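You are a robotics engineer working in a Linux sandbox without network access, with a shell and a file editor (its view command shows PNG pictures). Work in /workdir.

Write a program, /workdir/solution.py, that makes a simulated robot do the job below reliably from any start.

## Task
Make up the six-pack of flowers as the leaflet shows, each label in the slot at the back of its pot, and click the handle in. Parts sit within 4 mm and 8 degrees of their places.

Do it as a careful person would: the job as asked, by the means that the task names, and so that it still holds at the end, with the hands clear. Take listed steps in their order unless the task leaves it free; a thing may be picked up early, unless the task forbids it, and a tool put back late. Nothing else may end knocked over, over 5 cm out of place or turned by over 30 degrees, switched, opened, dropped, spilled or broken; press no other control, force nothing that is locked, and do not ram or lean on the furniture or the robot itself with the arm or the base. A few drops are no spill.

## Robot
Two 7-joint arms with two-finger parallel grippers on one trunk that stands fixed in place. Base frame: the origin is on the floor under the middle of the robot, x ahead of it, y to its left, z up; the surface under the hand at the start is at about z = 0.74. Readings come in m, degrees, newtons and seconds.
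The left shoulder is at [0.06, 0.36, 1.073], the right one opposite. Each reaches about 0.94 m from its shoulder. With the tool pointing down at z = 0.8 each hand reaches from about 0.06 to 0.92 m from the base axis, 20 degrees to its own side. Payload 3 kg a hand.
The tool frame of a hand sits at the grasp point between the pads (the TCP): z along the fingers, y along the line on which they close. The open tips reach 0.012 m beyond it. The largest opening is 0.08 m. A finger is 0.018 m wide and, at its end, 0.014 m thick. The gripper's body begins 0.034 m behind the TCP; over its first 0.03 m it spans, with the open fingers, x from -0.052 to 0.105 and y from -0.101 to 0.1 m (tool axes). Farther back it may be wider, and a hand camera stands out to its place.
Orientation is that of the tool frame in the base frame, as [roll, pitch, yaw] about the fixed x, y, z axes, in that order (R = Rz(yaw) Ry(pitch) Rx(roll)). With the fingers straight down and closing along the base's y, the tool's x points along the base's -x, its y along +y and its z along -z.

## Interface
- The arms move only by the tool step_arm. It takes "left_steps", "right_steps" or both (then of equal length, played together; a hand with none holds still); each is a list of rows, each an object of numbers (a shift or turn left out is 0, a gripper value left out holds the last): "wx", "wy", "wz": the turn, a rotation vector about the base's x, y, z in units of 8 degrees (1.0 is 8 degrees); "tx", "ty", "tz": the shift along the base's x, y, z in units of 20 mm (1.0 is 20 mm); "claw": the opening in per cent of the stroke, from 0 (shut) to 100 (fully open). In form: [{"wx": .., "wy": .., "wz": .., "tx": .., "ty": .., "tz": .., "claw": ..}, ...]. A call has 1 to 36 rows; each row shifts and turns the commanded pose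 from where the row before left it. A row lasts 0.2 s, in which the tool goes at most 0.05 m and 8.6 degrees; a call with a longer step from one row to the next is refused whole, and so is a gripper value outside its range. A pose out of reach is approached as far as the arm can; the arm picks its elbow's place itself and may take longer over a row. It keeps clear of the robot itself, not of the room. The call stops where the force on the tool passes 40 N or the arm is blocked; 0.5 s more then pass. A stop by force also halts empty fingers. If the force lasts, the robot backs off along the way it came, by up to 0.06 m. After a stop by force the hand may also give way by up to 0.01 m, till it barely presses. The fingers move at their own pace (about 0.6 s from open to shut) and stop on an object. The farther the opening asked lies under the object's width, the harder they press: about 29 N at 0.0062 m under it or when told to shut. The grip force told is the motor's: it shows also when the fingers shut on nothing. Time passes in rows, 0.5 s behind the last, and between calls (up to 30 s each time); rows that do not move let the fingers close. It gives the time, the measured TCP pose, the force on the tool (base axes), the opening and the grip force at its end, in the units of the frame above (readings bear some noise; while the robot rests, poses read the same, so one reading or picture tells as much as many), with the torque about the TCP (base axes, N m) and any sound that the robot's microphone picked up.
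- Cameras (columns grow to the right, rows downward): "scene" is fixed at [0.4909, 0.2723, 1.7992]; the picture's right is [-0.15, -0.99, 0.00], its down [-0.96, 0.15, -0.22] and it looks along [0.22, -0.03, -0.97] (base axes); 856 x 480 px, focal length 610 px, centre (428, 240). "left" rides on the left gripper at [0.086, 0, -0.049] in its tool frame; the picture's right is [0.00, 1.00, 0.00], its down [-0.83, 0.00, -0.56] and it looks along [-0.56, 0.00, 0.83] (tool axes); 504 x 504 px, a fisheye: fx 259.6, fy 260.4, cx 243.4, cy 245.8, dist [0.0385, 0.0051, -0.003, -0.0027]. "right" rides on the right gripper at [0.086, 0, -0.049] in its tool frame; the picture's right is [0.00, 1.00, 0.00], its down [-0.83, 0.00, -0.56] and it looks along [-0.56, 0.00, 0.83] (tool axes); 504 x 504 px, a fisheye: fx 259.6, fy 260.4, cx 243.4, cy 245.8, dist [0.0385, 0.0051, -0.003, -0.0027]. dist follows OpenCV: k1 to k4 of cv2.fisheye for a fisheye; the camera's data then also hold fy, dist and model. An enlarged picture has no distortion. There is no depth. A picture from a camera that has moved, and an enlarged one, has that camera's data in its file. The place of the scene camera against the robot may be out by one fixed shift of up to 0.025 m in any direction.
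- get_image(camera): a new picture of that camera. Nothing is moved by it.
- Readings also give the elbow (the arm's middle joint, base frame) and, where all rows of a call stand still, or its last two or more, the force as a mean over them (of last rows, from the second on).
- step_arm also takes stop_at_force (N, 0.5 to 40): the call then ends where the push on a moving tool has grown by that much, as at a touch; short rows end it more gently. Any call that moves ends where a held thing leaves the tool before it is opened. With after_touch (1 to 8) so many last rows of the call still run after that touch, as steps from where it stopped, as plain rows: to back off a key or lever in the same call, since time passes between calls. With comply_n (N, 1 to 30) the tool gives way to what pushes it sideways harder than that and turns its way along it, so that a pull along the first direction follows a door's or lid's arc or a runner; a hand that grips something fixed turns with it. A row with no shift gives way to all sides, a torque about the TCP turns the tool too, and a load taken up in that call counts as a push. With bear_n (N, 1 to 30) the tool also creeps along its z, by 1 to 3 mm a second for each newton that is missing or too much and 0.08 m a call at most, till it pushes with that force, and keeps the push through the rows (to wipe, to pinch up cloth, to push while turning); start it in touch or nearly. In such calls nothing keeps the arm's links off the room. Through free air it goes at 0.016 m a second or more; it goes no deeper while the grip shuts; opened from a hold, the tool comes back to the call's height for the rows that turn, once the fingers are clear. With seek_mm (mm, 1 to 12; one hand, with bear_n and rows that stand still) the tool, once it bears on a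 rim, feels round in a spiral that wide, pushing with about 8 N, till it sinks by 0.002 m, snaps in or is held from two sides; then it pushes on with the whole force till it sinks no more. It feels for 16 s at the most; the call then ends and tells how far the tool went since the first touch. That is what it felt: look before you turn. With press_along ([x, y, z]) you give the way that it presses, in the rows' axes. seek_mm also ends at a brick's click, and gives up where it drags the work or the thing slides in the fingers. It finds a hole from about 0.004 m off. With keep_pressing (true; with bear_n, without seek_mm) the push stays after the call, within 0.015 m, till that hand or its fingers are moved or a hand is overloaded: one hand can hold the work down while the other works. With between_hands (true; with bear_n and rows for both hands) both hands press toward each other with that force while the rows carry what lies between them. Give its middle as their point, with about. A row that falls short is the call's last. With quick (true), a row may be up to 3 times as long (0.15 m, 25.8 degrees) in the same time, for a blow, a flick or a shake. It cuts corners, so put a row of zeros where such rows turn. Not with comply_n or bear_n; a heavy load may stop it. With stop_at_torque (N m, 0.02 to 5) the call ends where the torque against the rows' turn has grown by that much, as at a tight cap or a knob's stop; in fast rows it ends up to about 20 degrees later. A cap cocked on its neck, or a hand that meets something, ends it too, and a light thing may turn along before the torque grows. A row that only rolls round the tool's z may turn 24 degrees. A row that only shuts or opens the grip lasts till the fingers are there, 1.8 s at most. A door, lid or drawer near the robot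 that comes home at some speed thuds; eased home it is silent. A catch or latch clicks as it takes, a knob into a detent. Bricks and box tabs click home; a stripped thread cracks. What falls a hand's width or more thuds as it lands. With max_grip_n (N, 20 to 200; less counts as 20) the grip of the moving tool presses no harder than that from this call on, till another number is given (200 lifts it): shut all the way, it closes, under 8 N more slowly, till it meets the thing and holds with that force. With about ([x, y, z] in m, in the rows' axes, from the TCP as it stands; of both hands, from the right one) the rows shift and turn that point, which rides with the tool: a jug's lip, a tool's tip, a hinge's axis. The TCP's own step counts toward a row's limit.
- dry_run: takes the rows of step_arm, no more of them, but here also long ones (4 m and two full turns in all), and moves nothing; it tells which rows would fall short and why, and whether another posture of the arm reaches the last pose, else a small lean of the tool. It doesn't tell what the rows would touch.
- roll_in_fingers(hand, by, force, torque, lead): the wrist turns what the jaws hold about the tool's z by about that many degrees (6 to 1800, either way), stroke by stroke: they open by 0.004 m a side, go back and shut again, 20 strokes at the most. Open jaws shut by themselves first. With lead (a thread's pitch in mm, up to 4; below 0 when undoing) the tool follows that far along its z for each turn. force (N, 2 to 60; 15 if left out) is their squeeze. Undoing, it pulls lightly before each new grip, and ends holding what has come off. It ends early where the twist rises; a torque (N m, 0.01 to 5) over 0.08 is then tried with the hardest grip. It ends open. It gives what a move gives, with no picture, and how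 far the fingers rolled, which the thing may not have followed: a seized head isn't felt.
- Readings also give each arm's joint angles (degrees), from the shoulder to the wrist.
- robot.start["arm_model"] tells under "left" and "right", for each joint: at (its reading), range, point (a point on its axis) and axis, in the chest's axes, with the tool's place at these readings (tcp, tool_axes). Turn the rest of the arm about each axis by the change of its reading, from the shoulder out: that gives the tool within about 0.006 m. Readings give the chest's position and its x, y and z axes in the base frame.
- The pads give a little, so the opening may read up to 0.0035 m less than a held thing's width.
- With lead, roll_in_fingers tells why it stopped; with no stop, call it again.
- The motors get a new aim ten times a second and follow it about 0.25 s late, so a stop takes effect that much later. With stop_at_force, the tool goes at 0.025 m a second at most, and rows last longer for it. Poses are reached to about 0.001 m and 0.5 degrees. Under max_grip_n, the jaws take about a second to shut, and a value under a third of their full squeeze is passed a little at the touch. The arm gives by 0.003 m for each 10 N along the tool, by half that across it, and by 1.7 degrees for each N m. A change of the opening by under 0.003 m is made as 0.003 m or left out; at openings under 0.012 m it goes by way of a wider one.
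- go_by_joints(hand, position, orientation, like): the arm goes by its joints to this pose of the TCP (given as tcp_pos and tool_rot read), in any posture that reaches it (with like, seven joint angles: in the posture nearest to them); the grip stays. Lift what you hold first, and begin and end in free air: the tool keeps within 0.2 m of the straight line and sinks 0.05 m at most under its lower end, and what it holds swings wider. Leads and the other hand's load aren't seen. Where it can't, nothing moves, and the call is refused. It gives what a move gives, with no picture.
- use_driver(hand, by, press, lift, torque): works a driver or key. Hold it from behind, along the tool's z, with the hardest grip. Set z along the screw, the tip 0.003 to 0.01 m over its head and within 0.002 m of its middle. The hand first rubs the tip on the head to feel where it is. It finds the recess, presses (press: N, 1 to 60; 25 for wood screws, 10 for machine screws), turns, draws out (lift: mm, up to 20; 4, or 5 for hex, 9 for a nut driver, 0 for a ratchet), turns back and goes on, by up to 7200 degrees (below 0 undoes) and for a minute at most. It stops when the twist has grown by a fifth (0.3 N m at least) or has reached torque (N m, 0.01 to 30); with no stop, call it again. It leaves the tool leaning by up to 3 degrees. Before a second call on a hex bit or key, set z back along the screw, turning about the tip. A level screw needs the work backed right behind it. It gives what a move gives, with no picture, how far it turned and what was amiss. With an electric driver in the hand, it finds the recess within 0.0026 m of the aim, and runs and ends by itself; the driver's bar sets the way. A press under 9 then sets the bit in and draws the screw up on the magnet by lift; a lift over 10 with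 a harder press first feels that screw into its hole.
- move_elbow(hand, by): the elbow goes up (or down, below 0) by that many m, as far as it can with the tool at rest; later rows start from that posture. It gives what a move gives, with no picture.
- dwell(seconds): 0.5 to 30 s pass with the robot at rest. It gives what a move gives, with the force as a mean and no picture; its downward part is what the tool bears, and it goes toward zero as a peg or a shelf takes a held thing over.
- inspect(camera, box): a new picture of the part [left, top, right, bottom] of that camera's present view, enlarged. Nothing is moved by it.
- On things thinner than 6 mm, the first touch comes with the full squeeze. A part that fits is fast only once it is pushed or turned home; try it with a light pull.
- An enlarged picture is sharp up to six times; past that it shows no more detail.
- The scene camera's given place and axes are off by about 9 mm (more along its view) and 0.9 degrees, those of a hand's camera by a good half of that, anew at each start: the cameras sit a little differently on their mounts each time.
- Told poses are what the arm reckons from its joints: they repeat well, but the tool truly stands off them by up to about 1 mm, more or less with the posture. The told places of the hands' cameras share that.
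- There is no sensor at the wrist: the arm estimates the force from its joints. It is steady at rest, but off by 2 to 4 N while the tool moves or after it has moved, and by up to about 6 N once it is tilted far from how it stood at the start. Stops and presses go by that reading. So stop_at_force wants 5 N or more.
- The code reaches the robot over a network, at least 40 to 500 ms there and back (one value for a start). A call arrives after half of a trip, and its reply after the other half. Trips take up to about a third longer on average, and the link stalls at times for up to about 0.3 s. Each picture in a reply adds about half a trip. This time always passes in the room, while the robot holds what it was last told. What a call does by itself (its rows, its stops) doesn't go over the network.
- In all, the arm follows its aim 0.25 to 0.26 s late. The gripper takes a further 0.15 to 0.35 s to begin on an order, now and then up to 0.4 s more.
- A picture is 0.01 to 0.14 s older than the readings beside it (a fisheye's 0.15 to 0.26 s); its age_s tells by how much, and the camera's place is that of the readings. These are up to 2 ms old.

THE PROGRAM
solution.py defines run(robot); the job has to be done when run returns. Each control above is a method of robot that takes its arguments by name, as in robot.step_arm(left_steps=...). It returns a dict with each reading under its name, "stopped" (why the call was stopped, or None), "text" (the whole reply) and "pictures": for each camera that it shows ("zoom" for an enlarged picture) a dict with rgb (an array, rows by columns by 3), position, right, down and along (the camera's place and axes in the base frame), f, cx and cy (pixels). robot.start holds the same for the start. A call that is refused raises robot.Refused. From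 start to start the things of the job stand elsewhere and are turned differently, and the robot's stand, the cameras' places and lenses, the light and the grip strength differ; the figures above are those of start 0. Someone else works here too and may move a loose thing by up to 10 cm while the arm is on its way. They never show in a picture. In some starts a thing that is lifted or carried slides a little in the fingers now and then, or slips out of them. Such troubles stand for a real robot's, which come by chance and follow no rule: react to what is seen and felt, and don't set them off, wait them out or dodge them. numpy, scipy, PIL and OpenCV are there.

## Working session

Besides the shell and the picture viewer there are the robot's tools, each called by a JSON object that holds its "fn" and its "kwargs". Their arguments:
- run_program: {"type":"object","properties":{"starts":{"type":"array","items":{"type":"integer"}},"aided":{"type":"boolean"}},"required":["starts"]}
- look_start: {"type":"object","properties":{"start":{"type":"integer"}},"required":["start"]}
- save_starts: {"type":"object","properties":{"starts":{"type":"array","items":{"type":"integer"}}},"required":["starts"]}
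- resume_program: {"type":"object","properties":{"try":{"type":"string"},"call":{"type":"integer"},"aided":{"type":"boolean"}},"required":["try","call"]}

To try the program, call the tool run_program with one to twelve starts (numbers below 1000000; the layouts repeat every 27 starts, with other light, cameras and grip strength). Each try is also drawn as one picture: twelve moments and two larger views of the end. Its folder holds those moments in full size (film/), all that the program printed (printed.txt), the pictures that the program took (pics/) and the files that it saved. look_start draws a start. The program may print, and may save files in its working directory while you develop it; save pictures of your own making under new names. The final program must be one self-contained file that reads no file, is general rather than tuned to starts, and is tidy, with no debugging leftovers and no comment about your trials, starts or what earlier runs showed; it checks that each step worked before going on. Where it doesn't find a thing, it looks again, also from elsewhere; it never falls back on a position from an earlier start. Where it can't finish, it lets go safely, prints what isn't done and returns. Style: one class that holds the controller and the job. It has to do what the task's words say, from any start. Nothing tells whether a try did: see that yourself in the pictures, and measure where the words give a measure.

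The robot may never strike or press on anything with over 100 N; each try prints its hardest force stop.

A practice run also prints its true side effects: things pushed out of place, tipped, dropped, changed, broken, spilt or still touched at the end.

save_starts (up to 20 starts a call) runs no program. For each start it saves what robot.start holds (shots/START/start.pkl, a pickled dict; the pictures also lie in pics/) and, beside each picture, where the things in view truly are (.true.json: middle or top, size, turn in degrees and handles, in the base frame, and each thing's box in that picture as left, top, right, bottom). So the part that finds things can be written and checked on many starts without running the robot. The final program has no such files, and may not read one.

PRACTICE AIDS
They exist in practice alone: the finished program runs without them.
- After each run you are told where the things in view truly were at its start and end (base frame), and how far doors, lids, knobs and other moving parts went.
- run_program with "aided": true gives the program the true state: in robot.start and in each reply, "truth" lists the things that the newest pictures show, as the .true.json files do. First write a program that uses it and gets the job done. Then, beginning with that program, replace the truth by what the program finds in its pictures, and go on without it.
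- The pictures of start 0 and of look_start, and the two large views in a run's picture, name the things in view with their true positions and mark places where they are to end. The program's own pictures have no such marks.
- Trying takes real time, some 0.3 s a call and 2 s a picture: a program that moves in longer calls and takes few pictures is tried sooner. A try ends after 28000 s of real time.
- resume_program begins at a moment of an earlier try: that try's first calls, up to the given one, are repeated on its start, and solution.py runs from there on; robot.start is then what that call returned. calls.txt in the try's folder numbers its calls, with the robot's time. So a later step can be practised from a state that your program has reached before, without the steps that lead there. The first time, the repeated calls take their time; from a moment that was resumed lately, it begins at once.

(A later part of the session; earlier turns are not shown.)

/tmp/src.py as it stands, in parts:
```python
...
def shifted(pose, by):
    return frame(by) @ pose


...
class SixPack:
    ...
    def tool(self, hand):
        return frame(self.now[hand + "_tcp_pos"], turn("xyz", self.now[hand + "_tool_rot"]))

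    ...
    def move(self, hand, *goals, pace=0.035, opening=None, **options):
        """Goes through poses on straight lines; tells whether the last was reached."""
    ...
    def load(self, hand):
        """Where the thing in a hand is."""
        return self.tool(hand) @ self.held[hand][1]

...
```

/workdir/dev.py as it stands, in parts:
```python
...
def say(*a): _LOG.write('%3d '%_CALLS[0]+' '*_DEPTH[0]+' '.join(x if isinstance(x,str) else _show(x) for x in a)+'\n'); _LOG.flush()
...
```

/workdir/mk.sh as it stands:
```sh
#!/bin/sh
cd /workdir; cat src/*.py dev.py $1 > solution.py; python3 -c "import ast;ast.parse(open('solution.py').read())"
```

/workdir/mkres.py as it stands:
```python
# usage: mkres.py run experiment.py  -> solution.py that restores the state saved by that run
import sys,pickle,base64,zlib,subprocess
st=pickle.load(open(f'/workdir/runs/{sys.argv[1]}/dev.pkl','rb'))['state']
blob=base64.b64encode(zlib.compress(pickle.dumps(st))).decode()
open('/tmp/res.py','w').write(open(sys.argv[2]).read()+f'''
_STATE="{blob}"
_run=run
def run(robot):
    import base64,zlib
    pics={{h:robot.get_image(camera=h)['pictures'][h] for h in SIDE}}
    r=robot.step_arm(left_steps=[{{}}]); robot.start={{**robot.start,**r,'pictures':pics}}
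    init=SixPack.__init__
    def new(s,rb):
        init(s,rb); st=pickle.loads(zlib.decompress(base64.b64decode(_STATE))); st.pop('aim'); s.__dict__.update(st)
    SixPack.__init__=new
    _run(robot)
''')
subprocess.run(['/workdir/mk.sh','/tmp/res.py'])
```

View /workdir/v/a.png

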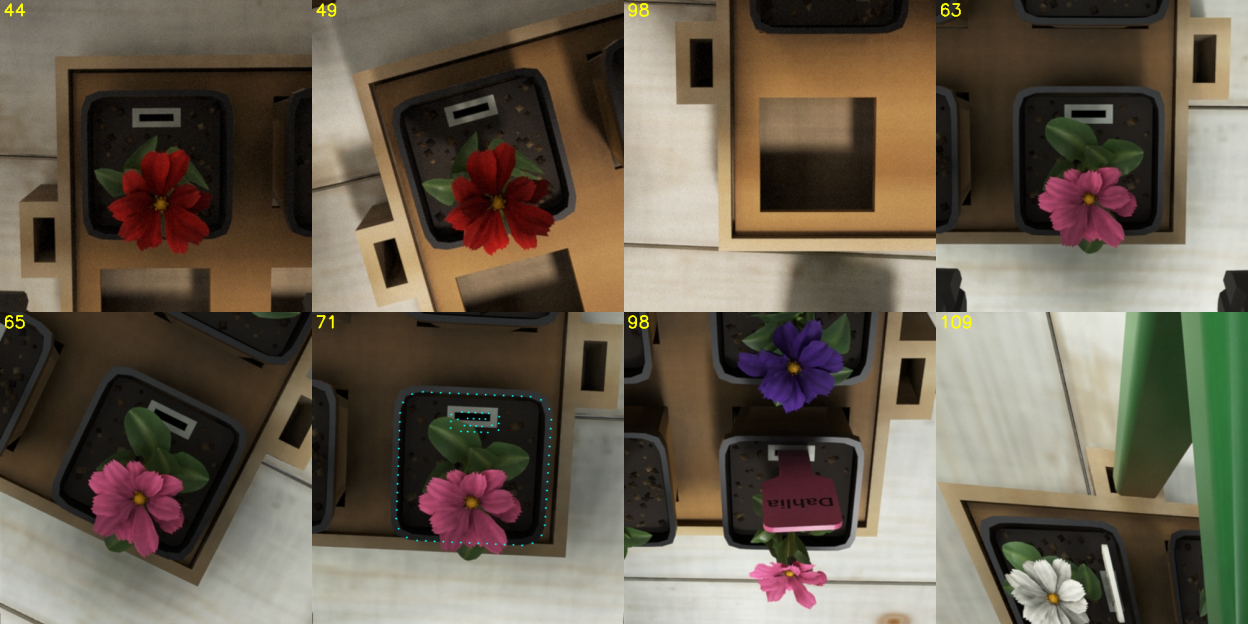

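```bash
cd /workdir && grep -B9 "^111" runs/018_start5/trace.txt | sed 's/  */ /g' | cut -c1-150; grep plan_pots runs/018_start5/trace.txt | cut -c1-900; cat > ex.py <<'E'
def experiment(s):
    h='right'
    g=shifted(s.tool(h),(-.05,.1,0)); s.aim[h]=s.tool(h)
    r=s.robot.dry_run(right_steps=[{'tx':-2.5,'ty':5}]); say(r['text'][-600:])
    s.move(h,g); say(s.now['text'])
    say(str(s.robot.start.get('arm_model',{}).get('right'))[:900])
E
python3 mkres.py 018_start5 ex.py
```

```text
103 match v35 red [792.4 258.8 745.0|0.0 0.0 -0.3] 0.39
103 < put_pot True
103 > take_pot white right [613.4 267.5 740.0|0.0 0.0 -4.3]
106 match v36 white [848.6 -207.4 740.0|0.0 0.0 -10.1] 0.53
106 match v36 white slot [864.6 -210.4 791.1|0.0 0.0 -9.5] 0.98
108 match v37 white [849.0 -207.5 740.0|0.0 0.0 -10.0] 0.49
110 claw right 0 -> 0.0516
110 < take_pot True
110 > put_pot white right [613.4 267.5 740.0|0.0 0.0 -4.3]
111 move right SHORT [712.0 25.3 920.7|179.8 -19.5 -6.9] err [ 121.6 -244. 65.3] F [ 0.1 -1.5 0.7] w 0.0516 
 43 plan_pots -> ((pink left [793.4 387.5 740.0|0.0 0.0 0.0]) (purple left None) (red right [613.4 227.5 740.0|0.0 0.0 -6.1]) (red left None) (orange left [763.4 -52.5 740.0|0.0 0.0 -14.2]) (yellow left None) (pink left None) (orange left None))
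 74 plan_pots -> ((red right [613.4 227.5 740.0|0.0 0.0 -6.1]) (red left None) (white right [613.4 267.5 740.0|0.0 0.0 -4.3]) (pink left [763.4 387.5 740.0|0.0 0.0 0.0]) (yellow right [673.4 -252.5 740.0|0.0 0.0 -21.1]) (yellow left None) (orange right [643.4 -252.5 740.0|0.0 0.0 -21.8]) (purple left None))
```

{"fn": "resume_program", "kwargs": {"try": "018_start5", "call": 111}}

```text
start 5: the program ran to its end; ended at 282 s after 5 calls; force stops 0; side effects: pack pot white is still touched; picture: runs/019_start5/film.png
truly, at the start (base frame, m): plant carrier middle [0.758, 0.188, 0.758], turned -90.0 degrees; pot deck middle [0.687, 0.534, 0.758], turned -114.0 degrees; red flower middle [0.898, -0.043, 0.768], turned -66.0 degrees; red label middle [0.582, 0.008, 0.78], turned -89.0 degrees; yellow flower middle [0.747, -0.192, 0.768], turned -112.0 degrees; yellow label middle [0.633, -0.046, 0.78], turned -89.0 degrees; purple flower middle [0.713, 0.012, 0.768], turned -76.0 degrees; purple label middle [0.632, 0.064, 0.78], turned -89.0 degrees; white flower middle [0.849, -0.208, 0.768], turned -100.0 degrees; white label middle [0.585, -0.047, 0.78], turned -89.0 degrees; orange flower middle [0.753, -0.103, 0.768], turned -116.0 degrees; orange label middle [0.584, 0.063, 0.78], turned -89.0 degrees; pink flower middle [0.906, 0.148, 0.768], turned -126.0 degrees; pink label middle [0.632, 0.009, 0.78], turned -89.0 degrees; carrier handle middle [0.9, 0.498, 0.819], turned -95.0 degrees; yellow flower leaves middle [0.744, -0.189, 0.822], turned to 0.0 degrees (shut 0.0, open 75.0)
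truly, at the end (base frame, m): plant carrier middle [0.757, 0.188, 0.758], turned -90.0 degrees; pot deck middle [0.756, 0.188, 0.771], turned -90.0 degrees; red flower middle [0.792, 0.26, 0.773], turned -90.0 degrees; red label middle [0.582, 0.008, 0.78], turned -89.0 degrees; yellow flower middle [0.747, -0.192, 0.768], turned -112.0 degrees; yellow label middle [0.633, -0.046, 0.78], turned -89.0 degrees; purple flower middle [0.765, -0.021, 0.768], turned -76.0 degrees; purple label middle [0.632, 0.064, 0.78], turned -89.0 degrees; white flower middle [0.734, 0.023, 0.894], turned -97.0 degrees; white label middle [0.585, -0.047, 0.78], turned -89.0 degrees; orange flower middle [0.753, -0.103, 0.768], turned -116.0 degrees; orange label middle [0.584, 0.063, 0.78], turned -89.0 degrees; pink flower middle [0.792, 0.386, 0.768], turned -90.0 degrees; pink label middle [0.632, 0.009, 0.78], turned -89.0 degrees; carrier handle middle [0.9, 0.498, 0.819], turned -95.0 degrees; white flower leaves middle [0.729, 0.023, 0.948], turned to -0.0 degrees (shut 0.0, open 75.0)
truly, parts that move: yellow flower leaves turns from 0 (shut) to 75 (open) degrees: 0 at the start, 0 to 0 on the way, 0 at the end; pink flower leaves turns from 0 (shut) to 75 (open) degrees: -0 at the start, -0 to -0 on the way, -0 at the end; purple flower leaves turns from 0 (shut) to 75 (open) degrees: -0 at the start, -0 to -0 on the way, -0 at the end; orange flower leaves turns from 0 (shut) to 75 (open) degrees: -0 at the start, -0 to -0 on the way, -0 at the end; red flower leaves turns from 0 (shut) to 75 (open) degrees: 0 at the start, 0 to 0 on the way, 0 at the end; white flower leaves turns from 0 (shut) to 75 (open) degrees: -0 at the start, -0 to -0 on the way, -0 at the end
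```

```bash
cd /workdir && cat runs/019_start5/trace.txt | cut -c1-700; python3 -c "
import pickle
m=pickle.load(open('shots/0/start.pkl','rb'))['arm_model']
print(m['right'])" | cut -c1-1500
```

```text
  1 right hand would fall short: row 1 (row 1: joint 1 at its end (1 is at the shoulder); short by 0.112 m and 0.0 degrees; another posture of the arm reaches the last pose)
  2 move right SHORT [710.8 25.6 921.3|179.8 -19.4 -6.8] err [ 48.8 -99.5   0.7] F [ 0.8 -1.8  0.3] w 0.0516 
  2 clock: 282.0
left_tcp_pos: [0.5, 0.5993, 1.0192]
left_tool_rot: [179.8, -20.3, -0.1]
left_force: [0.2, 1.6, -1.2]
left_wrist_torque: [-0.08, 0.11, 0.07]
left_grip_width: 0.0576
left_gripper_force: 0.1
left_joint angles: [18.3, -16.0, -49.2, 145.0, -2.9, 28.3, -209.4]
left_elbow: [0.0459, 0.4299, 1.392]
right_tcp_pos: [0.7108, 0.0256, 0.9213]
right_tool_rot: [179.8, -19.4, -6.8]
right_force: [0.8, -1.8, 0.3]
right_wrist_torque: [0.05, 0.12, 0.1]
right_grip_width: 0.0516
right_gripper_force: 20.9
right_joint angles: [163.7, -86.2, -89.2, 83.4, -105.0, 86.1, -105.5]
right_elbow: [0.3861, -0.3689, 1.0951]
right hand out of reach, approached as far as the arm can: row 1 (row 1: joint 1 at its end (1 is at the shoulder); short by 0.027 m and 0.0 degrees)
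right joints allow a turn about the tool's z of: [220.0, -100.0]
chest position: [-0.0, 0.0, 1.0731]
chest axes: [[1.0, 0.0, 0.0], [0.0, 1.0, 0.0], [0.0, 0.0, 1.0]]
  2 {'at': [15.46, 10.51, 5.34, 102.73, -1.06, 66.82, 21.18], 'range': [[-164.0, 164.0], [-99.0, 99.0], [-164.0, 164.0], [6.0, 174.0], [-164.0, 164.0], [-33.0, 179.0], [-209.0, 119.0]], 'point': [[0.06, -0.36, 0.0], [0.06, -0.36, 0.0], [0.1156, -0.3446, 0.3107], [0.1914, -0.3157, 0.2957], [0.5515, -0.1782, 0.2203], [0.5515, -0.1782, 0.2203], [0.6335, -0.1465, 0.1133]], 'axis': [[0.0, 0.0, 1.0], [-0.2666, 0.9638, 0.0], [0.1759, 0.0486, 0.9832], [-0.3536, 0.9352, 0.017], [0.8574, 0.3314, -0.3938], [-0.3605, 0.9328, 0.0], [-0.0002, -0.0001, -1.0]], 'slides': [False, False, False, False, False, False, False], 'tcp': [0.6335, -0.1465, 0.0133], 'tool_axes': [[-1.0, 0.0009, 0.0002], [0.0009, 1.0, -
  2 end (deck red) {left[-4.6 -4.9 -7.2|0.0 0.2 0.3] right[-1.2 1.8 -3.7|0.2 -0.2 0.6]} clock 282
{'at': [9.84, 5.53, 4.36, 120.79, -0.52, 53.71, 14.53], 'range': [[-164.0, 164.0], [-99.0, 99.0], [-164.0, 164.0], [6.0, 174.0], [-164.0, 164.0], [-33.0, 179.0], [-209.0, 119.0]], 'point': [[0.06, -0.36, 0.0], [0.06, -0.36, 0.0], [0.09, -0.3548, 0.3145], [0.1696, -0.3346, 0.3066], [0.5167, -0.2457, 0.1457], [0.5167, -0.2457, 0.1457], [0.6019, -0.2237, 0.0387]], 'axis': [[0.0, 0.0, 1.0], [-0.171, 0.9853, 0.0], [0.095, 0.0165, 0.9953], [-0.245, 0.9695, 0.0073], [0.7803, 0.2016, -0.592], [-0.2502, 0.9682, -0.0001], [-0.0001, -0.0001, -1.0]], 'slides': [False, False, False, False, False, False, False], 'tcp': [0.6019, -0.2237, -0.0613], 'tool_axes': [[-1.0, 0.0007, 0.0001], [0.0007, 1.0, -0.0001], [-0.0001, -0.0001, -1.0]]}
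```

```bash
cd /workdir && ls && wc -l src/*.py && cat src/a_geom.py src/b_see.py
```

```text
base.py
core.py
dev.py
ed.py
ex.py
m1.py
meas.py
mk.sh
mkres.py
mont.py
pics
runs
shots
sm.py
solution.py
src
src_old1
start0
t1.py
t10.py
t11.py
t12.py
t2.py
t3.py
t4.py
t5.py
t6.py
t7.py
t8.py
t9.py
tools.py
truths.py
v
   65 src/a_geom.py
  154 src/b_see.py
  266 src/c_parts.py
  106 src/d_arm.py
   89 src/e_plan.py
  154 src/f_look.py
  325 src/g_job.py
 1159 total
"""Makes up the six-pack of flowers: deck, pots, labels and handle, in the leaflet's order."""
import cv2
import numpy as np
from numpy.linalg import inv, norm
from scipy.optimize import least_squares
from scipy.spatial.transform import Rotation

MM = 0.001
TABLE = 0.74
SIDE = {"left": 1, "right": -1}
UP = np.array([0.0, 0.0, 1.0])
DOWN = np.diag([-1.0, 1.0, -1.0])


def turn(axes, degrees):
    return Rotation.from_euler(axes, degrees, degrees=True).as_matrix()


def frame(position=(0, 0, 0), rotation=np.eye(3)):
    pose = np.eye(4)
    pose[:3, :3], pose[:3, 3] = rotation, position
    return pose


def flat(x, y, z, yaw=0.0):
    return frame((x, y, z), turn("z", yaw))


def nudge(six):
    return frame(six[:3], Rotation.from_rotvec(six[3:]).as_matrix())


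def shifted(pose, by):
    return frame(by) @ pose


def carry(pose, points):
    return np.asarray(points, float) @ pose[:3, :3].T + pose[:3, 3]


def heading(pose):
    return np.degrees(np.arctan2(pose[1, 0], pose[0, 0]))


def wrap(angle, period=360.0):
    return (angle + period / 2) % period - period / 2


def rotvec(rotation):
    return Rotation.from_matrix(rotation).as_rotvec(degrees=True)


def gap(a, b):
    return norm(a[:3, 3] - b[:3, 3])


def hand_axes(spin=0.0, lean=0.0, toward=0.0):
    """Fingers down, spun about the vertical, then leant so that they point out toward a heading."""
    return turn("z", toward) @ turn("y", -lean) @ turn("z", spin - toward) @ DOWN


def ring(centre, radius, count=12):
    angles = np.linspace(0, 2 * np.pi, count, endpoint=False)
    return np.asarray(centre) + radius * np.c_[np.cos(angles), np.sin(angles), 0 * angles]


# An edge is a row: its place, the way along it, the way across it into the outline,
# and how the colour changes on that way (zeros: either way).
ANY, DARKER, LIGHTER = np.zeros(3), -np.ones(3) / 3, np.ones(3) / 3
GREENER = np.array([-0.7, 0.7, 0.0])


def oblong(half_x, half_y, x=0.0, y=0.0):
    return [(x - half_x, y - half_y), (x + half_x, y - half_y), (x + half_x, y + half_y), (x - half_x, y + half_y)]


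def outline(corners, z, tint, step=6.0, trim=0.1, closed=True):
    """Edges along a level outline, given anticlockwise in millimetres."""
    corners, rows = np.array(corners, float), []
    for a, b in list(zip(corners, np.roll(corners, -1, 0)))[:None if closed else -1]:
        dx, dy = (b - a) / norm(b - a)
        for share in np.linspace(trim, 1 - trim, max(2, round(norm(b - a) / step))):
            rows.append([*(a + share * (b - a)) * MM, z * MM, dx, dy, 0, -dy, dx, 0, *tint])
    return np.array(rows)


def placed(pose, edges):
    return np.c_[carry(pose, edges[:, :3]), edges[:, 3:6] @ pose[:3, :3].T, edges[:, 6:9] @ pose[:3, :3].T, edges[:, 9:]]


def project(view, points):
    local = carry(inv(view["pose"]), points)
    return local[..., :2] / np.maximum(local[..., 2:], 1e-3) * view["f"] + view["centre"]


def sample(image, pixels):
    pixels = np.clip(pixels, -9, 9999).astype(np.float32)
    return cv2.remap(image, pixels[..., 0], pixels[..., 1], cv2.INTER_LINEAR, borderMode=cv2.BORDER_REPLICATE)


def inside(view, pixels):
    return ((pixels > 2) & (pixels < np.array(view["image"].shape[1::-1]) - 3)).all(-1)


def contrast(change, tint):
    """How far a change of colour is of the expected kind."""
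    return np.where(tint.any(-1), (change * tint).sum(-1), norm(change, axis=-1) / 3 ** 0.5)


def trace(view, edges, reach):
    """For each edge the nearest clear step in the picture: its pixel, the way across it and its weight."""
    at = project(view, edges[:, :3])
    along = project(view, edges[:, :3] + 1e-4 * edges[:, 3:6]) - at
    along /= norm(along, axis=1, keepdims=True) + 1e-12
    across = np.c_[-along[:, 1], along[:, 0]]
    across *= np.sign(((project(view, edges[:, :3] + 1e-4 * edges[:, 6:9]) - at) * across).sum(1, keepdims=True))
    steps = np.arange(-reach - 1, reach + 1.01, 0.5)
    line = at[:, None] + steps[None, :, None] * across[:, None]
    profile = sum(sample(view["image"], line + k * along[:, None]) for k in (-1.5, 0, 1.5)) / 3
    strength = contrast(profile[:, 2:] - profile[:, :-2], edges[:, None, 9:])
    before, middle, after, steps = strength[:, :-2], strength[:, 1:-1], strength[:, 2:], steps[2:-2]
    peaks = middle * (middle >= after) * (middle > before)
    pick = np.arange(len(edges)), np.argmax(peaks * np.exp(-0.5 * (steps / reach) ** 2), axis=1)
    bend = np.minimum(before[pick] - 2 * middle[pick] + after[pick], -1e-6)
    offset = steps[pick[1]] + 0.5 * np.clip(0.5 * (before[pick] - after[pick]) / bend, -1, 1)
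    return at + offset[:, None] * across, across, np.clip((peaks[pick] - 1.5) / 4, 0, 1) * inside(view, at)


def fit(views, shape, pose, slack, reaches=(8, 5, 3, 2)):
    """Draws a shape onto its edges in the pictures; returns its pose and the share of its edges that were met.

    The shape gives the edges that a view shows of it at a pose; slack is the freedom along and about its axes.
    """
    slack, change = np.asarray(slack, float), np.zeros(6)
    for reach in reaches:
        traced = []
        for view in views:
            edges = shape(view, pose @ nudge(change * slack))
            if len(edges):
                traced.append((view, edges[:, :3], *trace(view, placed(pose @ nudge(change * slack), edges), reach)))
        if not traced:
            return pose, 0.0
        weight = np.concatenate([item[4] for item in traced])

        def misses(change):
            moved = pose @ nudge(change * slack)
            return np.concatenate([((project(view, carry(moved, points)) - found) * across).sum(1)
                                   for view, points, found, across, _ in traced])

        miss = misses(change)
        slope = np.column_stack([(misses(change + 1e-3 * unit) - miss) / 1e-3 for unit in np.eye(6)])
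        step = np.zeros(6)
        for width in (reach, reach / 2, reach / 4, reach / 4):
            trust = weight / (1 + ((miss + slope @ step) / width) ** 2) ** 2
            step = -np.linalg.solve(slope.T * trust @ slope + np.eye(6), slope.T * trust @ miss + change)
        change = change + step
    return pose @ nudge(change * slack), float(np.mean((abs(misses(change)) < 1.0) * np.minimum(2 * weight, 1)))


def plan_view(view, centre, radius, cell):
    """The picture laid on the level plane through a centre: the grid's points and their colours."""
    steps = np.arange(-radius, radius, cell)
    grid = centre + np.stack([*np.meshgrid(steps, steps, indexing="ij"), np.zeros((len(steps),) * 2)], axis=-1)
    pixels = project(view, grid)
    blur = max(0.4 * norm(pixels[len(steps) // 2, len(steps) // 2] - pixels[len(steps) // 2, len(steps) // 2 + 1]), 0.1)
    return grid, sample(cv2.GaussianBlur(view["image"], (0, 0), blur), pixels), inside(view, pixels)


def scan(view, edges, centre, radius, yaws, cell=0.002, keep=3):
    """The likeliest poses of a level outline whose origin lies within a radius of a centre, at its height."""
    height = edges[0, 2]
    margin = int(norm(edges[:, :2], axis=1).max() / cell) + 2
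    grid, colours, shown = plan_view(view, centre + height * UP, radius + margin * cell, cell)
    slope_x, slope_y = np.gradient(np.log(colours + 10), axis=(0, 1))
    size = len(grid) - 2 * margin
    kinds, kind_of = np.unique(edges[:, 6:].round(2) + 0.0, axis=0, return_inverse=True)
    scores = np.zeros((len(yaws), size, size), np.float32)
    for score, yaw in zip(scores, yaws):
        offsets = np.round(edges[:, :3] @ turn("z", yaw).T / cell).astype(int) + margin
        for index, kind in enumerate(kinds):
            x, y, _ = turn("z", yaw) @ kind[:3]
            response = contrast(x * slope_x + y * slope_y, kind[3:]) - 1.5 * contrast(y * slope_x - x * slope_y, ANY)
            response = cv2.dilate((np.clip(response / 0.06, 0, 1) * shown).astype(np.float32), np.ones((3, 3)))
            for i, j, _ in offsets[kind_of.ravel() == index]:
                score += response[i:i + size, j:j + size]
    scores = np.array([cv2.GaussianBlur(score, (0, 0), 1.0) for score in scores])
    poses, near = [], round(0.012 / cell)
    for _ in range(keep):
        k, i, j = np.unravel_index(scores.argmax(), scores.shape)
        poses.append(flat(*grid[i + margin, j + margin] - height * UP, yaws[k]))
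        scores[:, max(i - near, 0):i + near, max(j - near, 0):j + near] = 0
    return poses


def silhouette(view, pose, corners, tint, step=0.004):
    """Edges along the outline that a convex body shows in a view."""
    hull = corners[cv2.convexHull(project(view, carry(pose, corners)).astype(np.float32), returnPoints=False)[:, 0]]
    rows = []
    for a, b in zip(hull, np.roll(hull, -1, 0)):
        count = int(norm(b - a) / step)
        for share in (np.arange(count) + 0.5) / max(count, 1):
            point = a + share * (b - a)
            rows.append([*point, *(b - a) / norm(b - a), *(corners.mean(0) - point) * 20, *tint])
    return np.reshape(rows, (-1, 12))


def table_white(image):
    """The table's colour in a picture that shows mostly table."""
    colours = image[::4, ::4].reshape(-1, 3)
    low, high = np.percentile(colours.sum(1), (45, 90))
    colours = colours[(colours.sum(1) >= low) & (colours.sum(1) <= high)]
    warmth = colours[:, 0] / colours[:, 2]
    return np.median(colours[abs(warmth / np.median(warmth) - 1) < 0.1], axis=0)


def tints(view, points):
    """The colours at some points, with the table taken for white."""
    return sample(view["image"], project(view, points)[None])[0] / view["white"]
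```

```bash
cd /workdir && cat src/c_parts.py src/d_arm.py
```

```text
def both_ends(edges):
    return np.vstack([edges, placed(flat(0, 0, 0, 180), edges)])


def rounded_square(half, z):
    side = np.array([[half, -0.77 * half, z], [half, 0.77 * half, z], [0.93 * half, 0.93 * half, z]]) * MM
    return np.vstack([side @ turn("z", angle).T for angle in (0, 90, 180, 270)])


def rounded(box, radius):
    """Points on the corners of a box whose edges are rounded."""
    ways = np.array([(x, y, z) for x in range(3) for y in range(3) for z in range(3)][1:], float)
    ways = np.unique((ways / norm(ways, axis=1, keepdims=True)).round(6), axis=0)
    signs = np.array([(x, y, z) for x in (-1, 1) for y in (-1, 1) for z in (-1, 1)])[:, None]
    return (box.mean(0) + signs * ((box[1] - box[0]) / 2 + radius * (ways - 1))).reshape(-1, 3)


def boxes(*spans):
    """Boxes as low and high corners, from their spans along x, y and z in millimetres."""
    return np.sort(np.array(spans, float), axis=2).transpose(0, 2, 1) * MM


# The parts' own axes: origin under the middle, x to the back, y to the left.
LUGS = both_ends(np.vstack([outline(oblong(9.4, 4.4, 0, 117), 36, DARKER, 3, 0.2),
                            outline([(16, 111), (16, 127), (-16, 127), (-16, 111)], 36, ANY, 6, 0.2, False)]))
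CARRIER = np.vstack([outline(oblong(70, 106), 36, DARKER), outline(oblong(75, 111), 36, ANY, 9), LUGS])
ROWS = (("purple", "yellow", "red"), ("pink", "orange", "white"))
HOLES = {colour: (x, y) for row, x in zip(ROWS, (36, -36)) for colour, y in zip(row, (-72, 0, 72))}
DECK_HOLES = np.vstack([outline(oblong(23.2, 23.2, *hole), 4, ANY, 8, 0.2) for hole in HOLES.values()])
DECK = np.vstack([outline(oblong(69, 105), 4, ANY, 12), DECK_HOLES])
POT = np.vstack([rounded_square(26, 56), rounded_square(26, 51), rounded_square(19, 0)])
POT_RIM = outline(oblong(26, 26), 56, DARKER, 6, 0.18)
SLOT = flat(16.2 * MM, 0, 51 * MM)
SLOT_EDGES = np.vstack([outline(oblong(3.4, 8.5), 0, LIGHTER, 1.5, 0.15), outline(oblong(1.3, 6.1), 0, DARKER, 1.5, 0.2)])
BLOOM = np.array([-4, 0, 99]) * MM
BLOCK = np.array([(x, y, z) for x, y in oblong(40, 85) for z in (0, 24)]) * MM
BLOCK_TOP = outline(oblong(40, 85), 24, DARKER, 8)
BLOCK_SLOTS = [flat(x * MM, y * MM, 5 * MM) for x in (-24, 24) for y in (55, 0, -55)]
STAKE, HEAD = (np.array([(x, side * y, z) for x in (-0.8, 0.8) for side in (1, -1) for y, z in profile]) * MM
               for profile in (((2.5, 0), (5.6, 7), (5.6, 40)), ((5.6, 40), (12, 44), (12, 68), (10, 70))))
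HEAD_FACE = np.array([(0, y, z) for y in (-7, -3.5, 0, 3.5, 7) for z in (48, 52, 56, 60, 64)]) * MM
HANDLE_TOP = outline(oblong(9, 121), 149, GREENER, 6)
HUES = {"red": 2, "orange": 20, "yellow": 46, "purple": 264, "pink": 334}
DECK_SEAT, POT_SEAT, HANDLE_SEAT, SOCKET_TOP, SLOT_DEPTH = 0.029, 0.005, 0.005, 0.036, 0.022
GRIP_WIDTHS = {"deck": 0.0245, "pot": 0.052, "label": 0.001, "handle": 0.0175}

# How free a pose is in a fit: of a thing that stands on the table, one that is propped up, and one in the hand.
LEVEL = (0.005, 0.005, 1e-4, 1e-4, 1e-4, 0.15)
PROPPED = (0.005, 0.005, 0.002, 0.01, 0.01, 0.1)
FREE = (0.005, 0.005, 0.005, 0.1, 0.1, 0.1)
SLOT_SLACK = (0.003, 0.003, 0.0003, 0.001, 0.001, 0.05)
HELD_LABEL = (0.001, 0.0005, 0.0001, 0.001, 0.003, 0.003)
SET_LABEL = (0.0005, 0.001, 0.003, 0.05, 0.02, 0.02)
HELD_HANDLE = (0.003, 0.003, 0.001, 0.01, 0.01, 0.01)
IN_PADS = (0.002, 0.0005, 0.002, 0.003, 0.02, 0.005)
YAWS = np.arange(-60, 61, 3)
SCANS = {"carrier": (CARRIER, 0, LEVEL), "deck": (DECK, 0.016, PROPPED),
         "block": (BLOCK_TOP, 0, LEVEL), "handle": (HANDLE_TOP, HANDLE_SEAT, LEVEL)}
LEAST_SHARE = {"carrier": 0.5, "deck": 0.55, "block": 0.5, "handle": 0.45, "pot": 0.3, "slot": 0.6, "label": 0.4}

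# Rough bodies, for keeping clear of things and for telling what hides what.
BODIES = {
    "pot": boxes([(-26, 26), (-26, 26), (0, 56)], [(-22, 14), (-18, 18), (56, 103)]),
    "carrier": boxes([(-75, 75), (-111, 111), (0, 36)], [(-16, 16), (-127, 127), (0, 36)]),
    "deck": boxes(*[[x, (-105, 105), (0, 4)] for x in ((-69, -59), (-13, 13), (59, 69))],
                  *[[(-69, 69), y, (0, 4)] for y in ((-105, -95), (-49, -23), (23, 49), (95, 105))]),
    "block": boxes([(-40, 40), (-85, 85), (0, 24)], [(-25, -20), (-67, 67), (24, 75)], [(23, 28), (-67, 67), (24, 75)]),
    "handle": boxes([(-9, 9), (-121, 121), (138, 149)], [(-9, 9), (113, 121), (0, 138)], [(-9, 9), (-121, -113), (0, 138)]),
    "label": boxes([(-0.2, 0.2), (-4.5, 4.5), (1.5, 42)], [(-0.2, 0.2), (-11, 11), (42, 69)]),
    "stand": boxes([(-25, 25), (-140, 140), (-5, 18)]),
}
HANDLE_PARTS = [rounded(box, 2.2 * MM) for box in BODIES["handle"]]


def hand_body(opening):
    half = opening / MM / 2
    fingers = [[(-9.5, 9.5), (side * half, side * (half + thick)), z]
               for side in (1, -1) for thick, z in ((14.5, (-6.5, 12)), (20, (-15, -6.5)), (26, (-34, -15)))]
    palm = [[(-thick, thick), (-102, 102), z] for thick, z in ((19.5, (-45, -34)), (24, (-70, -45)), (30, (-100, -70)))]
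    return boxes(*palm, [(-52, 0), (-16, 16), (-85, -49)], [(20, 105), (-22, 22), (-85, -47)],
                 [(-45, 45), (-45, 45), (-220, -95)], *fingers)


CAMERA_BOX = 4


def skin(body):
    """Points over the tops and halfway down the sides of a body's boxes."""
    points = []
    for low, high in body:
        xs, ys = (np.linspace(a, b, int((b - a) / 0.013) + 2) for a, b in zip(low[:2], high[:2]))
        points += [(x, y, z) for x in xs for y in ys for z in (high[2], (low[2] + high[2]) / 2)
                   if z == high[2] or x in xs[[0, -1]] or y in ys[[0, -1]]]
    return np.array(points)


SKINS = {kind: skin(body) for kind, body in BODIES.items()}
SKINS["pot"] = np.vstack([skin(BODIES["pot"][:1])] + [ring((BLOOM[0], 0, z * MM), radius * MM)
                                                       for radius, z in ((14, 72), (14, 86), (8, 93), (8, 102))])


def kind_of(name):
    return "pot" if name in HOLES else name.split()[-1]


def clearances(pose, body, points):
    """How far each point is from a body, up to 2 cm."""
    local, room = carry(inv(pose), points), np.full(len(points), 0.02)
    close = np.flatnonzero(((local > body.min((0, 1)) - 0.02) & (local < body.max((0, 1)) + 0.02)).all(1))
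    beyond = np.maximum(np.maximum(body[:, :1] - local[close], local[close] - body[:, 1:]), 0)
    room[close] = np.minimum(np.sqrt((beyond ** 2).sum(-1).min(0)), 0.02)
    return room


def tightness(room):
    """The cost of passing a thing with so little room, counted in moves."""
    return np.where(room > 0.0003, 5 * np.exp(-room / 0.0025), np.inf)


def lean_and_spin(hand, pose):
    """A tool's orientation as a lean (rotation vector) after a spin, counted about the middle of the wrist's range."""
    axis = np.cross(-UP, pose[:3, 2])
    lean = axis / max(norm(axis), 1e-9) * np.arccos(np.clip(-pose[2, 2], -1, 1))
    spin = heading(Rotation.from_rotvec(-lean).as_matrix() @ pose[:3, :3] @ DOWN)
    return lean, wrap(spin + 70 * SIDE[hand]) - 70 * SIDE[hand]


def stretch(hand, pose):
    """The share of its length that the arm needs for a pose of its tool; over 1 where it can't take the pose."""
    axis = pose[:3, 2]
    arm = pose[:3, 3] - 0.2074 * axis - (0.06, 0.36 * SIDE[hand], 1.073)
    share = np.hypot(arm @ axis, norm(arm - arm @ axis * axis) - 0.088) / 0.7185
    if not 0.35 < share < 1:
        return 2.0
    twist = lean_and_spin(hand, pose)[1] - np.degrees(np.arctan2(arm[1], arm[0])) + 57 * SIDE[hand]
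    return share if abs(twist) < 156 else 2.0


def pot_grips():
    """Tool poses in a pot's axes, with their costs; the first quarter come from the front.

    The hand leans away from the plant, so that the palm passes it, and has its camera on top.
    """
    grips = []
    for side in (0, 90, -90, 180):
        for lean, cost in ((20, 0.4), (25, 0.1), (30, 0), (35, 0.02), (40, 0.06), (45, 0.12), (50, 0.25), (55, 0.5)):
            palm_edge = 19.5 * np.cos(np.radians(lean)) - 34 * np.sin(np.radians(lean))
            least = max(palm_edge + 11 + 4 * np.cos(np.radians(side)), 7)
            for ahead, height in ((least, 55), (least, 59), (min(least + 6, 23), 55), (min(least + 6, 23), 59)):
                pose = flat(0, 0, 0, side) @ frame((-ahead * MM, 0, height * MM), hand_axes(180, lean))
                grips.append((pose, cost + 0.15 * (height > 55) + 0.2 * (side != 0) + 0.04 * (ahead - least)))
    return map(np.array, zip(*grips))


POT_GRIPS, POT_GRIP_COSTS = pot_grips()
DECK_GRIP = frame((0, 0, 0.006), hand_axes(-90))
# The lean lets the hand's camera see past the bar to both legs' ends.
HANDLE_GRIP = frame((0, 0, 0.1435), hand_axes(-90, 25))
LABEL_GRIPS = [frame((0, 0, (73 + 0.07 * lean) * MM), hand_axes(-90, lean, -90)) for lean in range(0, 40, 5)]


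def above(grasp, height):
    """Where a leaning hand comes from: above the grasp and a little behind it."""
    return shifted(grasp, height * (UP - 0.3 * grasp[:3, 2] * (1, 1, 0)))


def hidden(view, points, bodies):
    """Which points lie behind any of some bodies (each a pose and its boxes), as a view has them."""
    behind = np.zeros(len(points), bool)
    for pose, body in bodies:
        eye = carry(inv(pose), view["pose"][:3, 3])
        grown = body + np.array([-1.5, 1.5])[:, None] * MM
        crossings = (grown[:, :, None] - eye) / (carry(inv(pose), points) - eye + 1e-12)
        enter, leave = crossings.min(1).max(-1), crossings.max(1).min(-1)
        behind |= ((enter < leave) & (enter > 0) & (enter < 0.97)).any(0)
    return behind


def colour_of(tint):
    """The flower colour that a tint is, or None."""
    hue, saturation, value = cv2.cvtColor(np.float32([[tint]]), cv2.COLOR_RGB2HSV)[0, 0]
    if saturation < 0.22:
        return "white" if value > 0.4 else None
    colour = min(HUES, key=lambda name: abs(wrap(hue - HUES[name])))
    return colour if abs(wrap(hue - HUES[colour])) < 22 and value > 0.25 else None


def pot_edges(view, pose):
    edges = silhouette(view, pose, POT, DARKER, 0.003)
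    return np.vstack([edges, placed(SLOT, SLOT_EDGES[::2])]) if view["f"] / gap(view["pose"], pose) > 2500 else edges


def block_edges(view, pose):
    edges = silhouette(view, pose, BLOCK, DARKER, 0.006)
    return edges[~hidden(view, carry(pose, edges[:, :3]), [(pose, BODIES["block"][1:])])]


def handle_edges(view, pose):
    rows, step = [], np.clip(12 * gap(view["pose"], pose) / view["f"], 0.002, 0.006)
    for k, part in enumerate(HANDLE_PARTS):
        edges = silhouette(view, pose, part, GREENER, step)
        rows.append(edges[~hidden(view, carry(pose, edges[:, :3]), [(pose, np.delete(BODIES["handle"], k, 0))])])
    edges = np.vstack(rows)
    return edges[(edges[:, 2] > 0.146) | (abs(edges[:, 1]) < 0.11) | (edges[:, 2] < 0.134)]


def label_edges(view, pose):
    stake, head = (silhouette(view, pose, part, ANY, 0.0015) for part in (STAKE, HEAD))
    edges = np.vstack([stake[stake[:, 2] < 0.0395], head[head[:, 2] > 0.0405]])
    return edges[carry(pose, edges[:, :3])[:, 2] > TABLE + POT_SEAT + SLOT[2, 3]]


EDGES = {"pot": pot_edges, "block": block_edges, "handle": handle_edges, "label": label_edges,
         "carrier": lambda view, pose: CARRIER, "deck": lambda view, pose: DECK, "slot": lambda view, pose: SLOT_EDGES}


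def commonest_colour(view, points):
    """The flower colour that most of some points have, or None."""
    colours = [colour_of(tint) for tint in tints(view, points)]
    colour = max(HOLES, key=colours.count)
    return colour if colours.count(colour) > len(colours) / 2 else None


def flower_on(view, pot):
    """The colour of the flower, if a black pot with one stands at a pose."""
    if np.median(tints(view, carry(pot, POT_RIM[:, :3] * (0.93, 0.93, 1))).max(1)) > 0.5:
        return None
    return commonest_colour(view, carry(pot, np.vstack([ring(BLOOM, 0.005), ring(BLOOM, 0.008)])))


def coloured_like(view, name, pose):
    """Whether the top of a part at a pose has that part's colour."""
    if name not in ("block", "handle"):
        return True
    points = carry(pose, SCANS[name][0][:, :3] * ((0.8, 0.9, 1) if name == "block" else (0.4, 0.9, 1)))
    red, green, blue = tints(view, points)[inside(view, project(view, points))].T
    fitting = (red > 1.2 * green) & (green > blue) if name == "block" else green > 1.3 * red
    return fitting.sum() >= 0.6 * len(fitting)


def bare(view, spot):
    """Whether a view shows the table's own colour all round a spot."""
    points = np.vstack([ring(spot, 0.02), ring(spot, 0.04)])
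    red, _, blue = tints(view, points).T + 1e-3
    return np.mean(inside(view, project(view, points)) & (abs(np.log(blue / red) + 0.05) < 0.1) & (red > 0.45)) > 0.85


def between(hand, start, goal, pace):
    """The poses on the straight way to a goal, a row apart."""
    a, b = (np.r_[pose[:3, 3], *lean_and_spin(hand, pose)] for pose in (start, goal))
    angle = np.degrees(norm(b[3:6] - a[3:6])) + abs(b[6] - a[6])
    return [frame(at[:3], Rotation.from_rotvec(at[3:6]).as_matrix() @ turn("z", at[6]) @ DOWN)
            for at in np.linspace(a, b, 1 + int(np.ceil(max(gap(start, goal) / pace, angle / 7.5, 1))))[1:]]


def reachable(hand, pose):
    """A pose in free air, drawn toward the shoulder as far as the arm needs."""
    back = (np.array([0.06, 0.36 * SIDE[hand], 0]) - pose[:3, 3]) * (1, 1, 0)
    drawn = (shifted(pose, share * back) for share in np.arange(0, 0.4, 0.005))
    return next((nearer for nearer in drawn if stretch(hand, nearer) < 0.995), pose)


def near(place, pose, distance, degrees):
    return pose is not None and gap(place, pose) < distance and norm(rotvec(place[:3, :3].T @ pose[:3, :3])) < degrees



class SixPack:
    """The controller of both arms and the job. A step that can't be finished raises RuntimeError."""

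    def __init__(self, robot):
        self.robot = robot
        self.now = dict(robot.start)
        self.lens = {hand: robot.start["pictures"][hand] for hand in SIDE}
        self.aim = {hand: self.tool(hand) for hand in SIDE}
        self.mount = {hand: inv(self.tool(hand)) @ self.camera_pose(self.lens[hand]) for hand in SIDE}
        self.fix = {hand: np.eye(4) for hand in SIDE}  # a camera's true place against its told one
        self.white = {}                                # the table's colour in each camera
        self.at = {}                                   # where things are
        self.held = {}                                 # what a hand holds, and its pose in the tool's axes
        self.ground = []                               # spots of the table where a pot may be set aside
        self.slots = {}                                # each label's place in the block
        self.done = []
        self.working = None

    # Moving

    def tool(self, hand):
        return frame(self.now[hand + "_tcp_pos"], turn("xyz", self.now[hand + "_tool_rot"]))

    def width(self, hand):
        return self.now[hand + "_grip_width"]

    def play(self, hand, rows, **options):
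        self.now.update(self.robot.step_arm(**{hand + "_steps": rows}, **options))
        return not self.now["stopped"]

    def move(self, hand, *goals, pace=0.035, opening=None, **options):
        """Goes through poses on straight lines; tells whether the last was reached."""
        path = [self.aim[hand]]
        for goal in goals:
            path += between(hand, path[-1], goal, pace)
        steps = [np.r_[(b[:3, 3] - a[:3, 3]) / 0.02, rotvec(b[:3, :3] @ a[:3, :3].T) / 8] for a, b in zip(path, path[1:])]
        rows = [dict(zip(("tx", "ty", "tz", "wx", "wy", "wz"), step.tolist())) for step in steps]
        if opening is not None:
            rows[0]["claw"] = opening / 0.0008
        arrived = all(self.play(hand, rows[k:k + 36], **options) for k in range(0, len(rows), 36))
        arrived = arrived and near(goals[-1], self.tool(hand), 0.005, 3)
        self.aim[hand] = goals[-1] if arrived else self.tool(hand)
        return arrived

    def travel(self, hand, goal, height=0.92, **options):
        """Rises till the hand and its load clear the things, crosses over and comes down to a pose."""
        if hand != self.working:
            other, self.working = "left" if hand == "right" else "right", None
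            self.park(other)
        self.working = hand
        return self.cross(hand, goal, height, **options)

    def cross(self, hand, goal, least_height, **options):
        bodies = [(np.eye(4), hand_body(0.08))]
        if hand in self.held:
            bodies.append((self.held[hand][1], BODIES[kind_of(self.held[hand][0])]))
        points = self.obstacles()
        for height in np.arange(least_height, 1.07, 0.02):
            way = [reachable(hand, shifted(pose, max(height - pose[2, 3], 0) * UP)) for pose in (self.aim[hand], goal)]
            if all((clearances(pose @ offset, body, points) > 0.012).all()
                   for pose in between(hand, *way, 0.015) for offset, body in bodies):
                break
        return self.move(hand, *way, goal, **options) or (not self.now["stopped"] and self.move(hand, goal))

    def park(self, hand):
        home = frame((0.5, 0.6 if hand == "left" else -0.5, 1.02), hand_axes(180, 20))
        if gap(home, self.aim[hand]) > 0.01:
            self.cross(hand, home, 0.97)

    def claw(self, hand, opening, **options):
        self.play(hand, [{"claw": opening / 0.0008}], **options)
        return self.width(hand)

    def holds(self, hand, name):
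        return abs(self.width(hand) - GRIP_WIDTHS[kind_of(name)]) < 0.004

    def grasp(self, hand, name, pose, force):
        """Comes down on a part and shuts the fingers; backs off again if the part isn't between them."""
        start, opening = self.aim[hand], self.width(hand)
        if self.move(hand, pose, stop_at_force=7):
            self.claw(hand, 0, max_grip_n=force)
            if self.holds(hand, name):
                # The pads centre the part and square it to themselves.
                off = inv(self.tool(hand)) @ pose
                squared = frame(off[:3, 3] * (1, 0, 1), turn("y", rotvec(off[:3, :3])[1]))
                self.held[hand] = name, squared @ inv(pose) @ self.at.pop(name)
                return True
            self.claw(hand, opening)
        self.move(hand, start, pace=0.015)
        return False

    def load(self, hand):
        """Where the thing in a hand is."""
        return self.tool(hand) @ self.held[hand][1]

    def tool_for(self, hand, place):
        """The tool's pose that puts the thing in a hand at a place."""
        return place @ inv(self.held[hand][1])

    def release(self, hand, opening):
        self.claw(hand, opening)
        self.at[self.held[hand][0]] = self.load(hand)
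        del self.held[hand]
```

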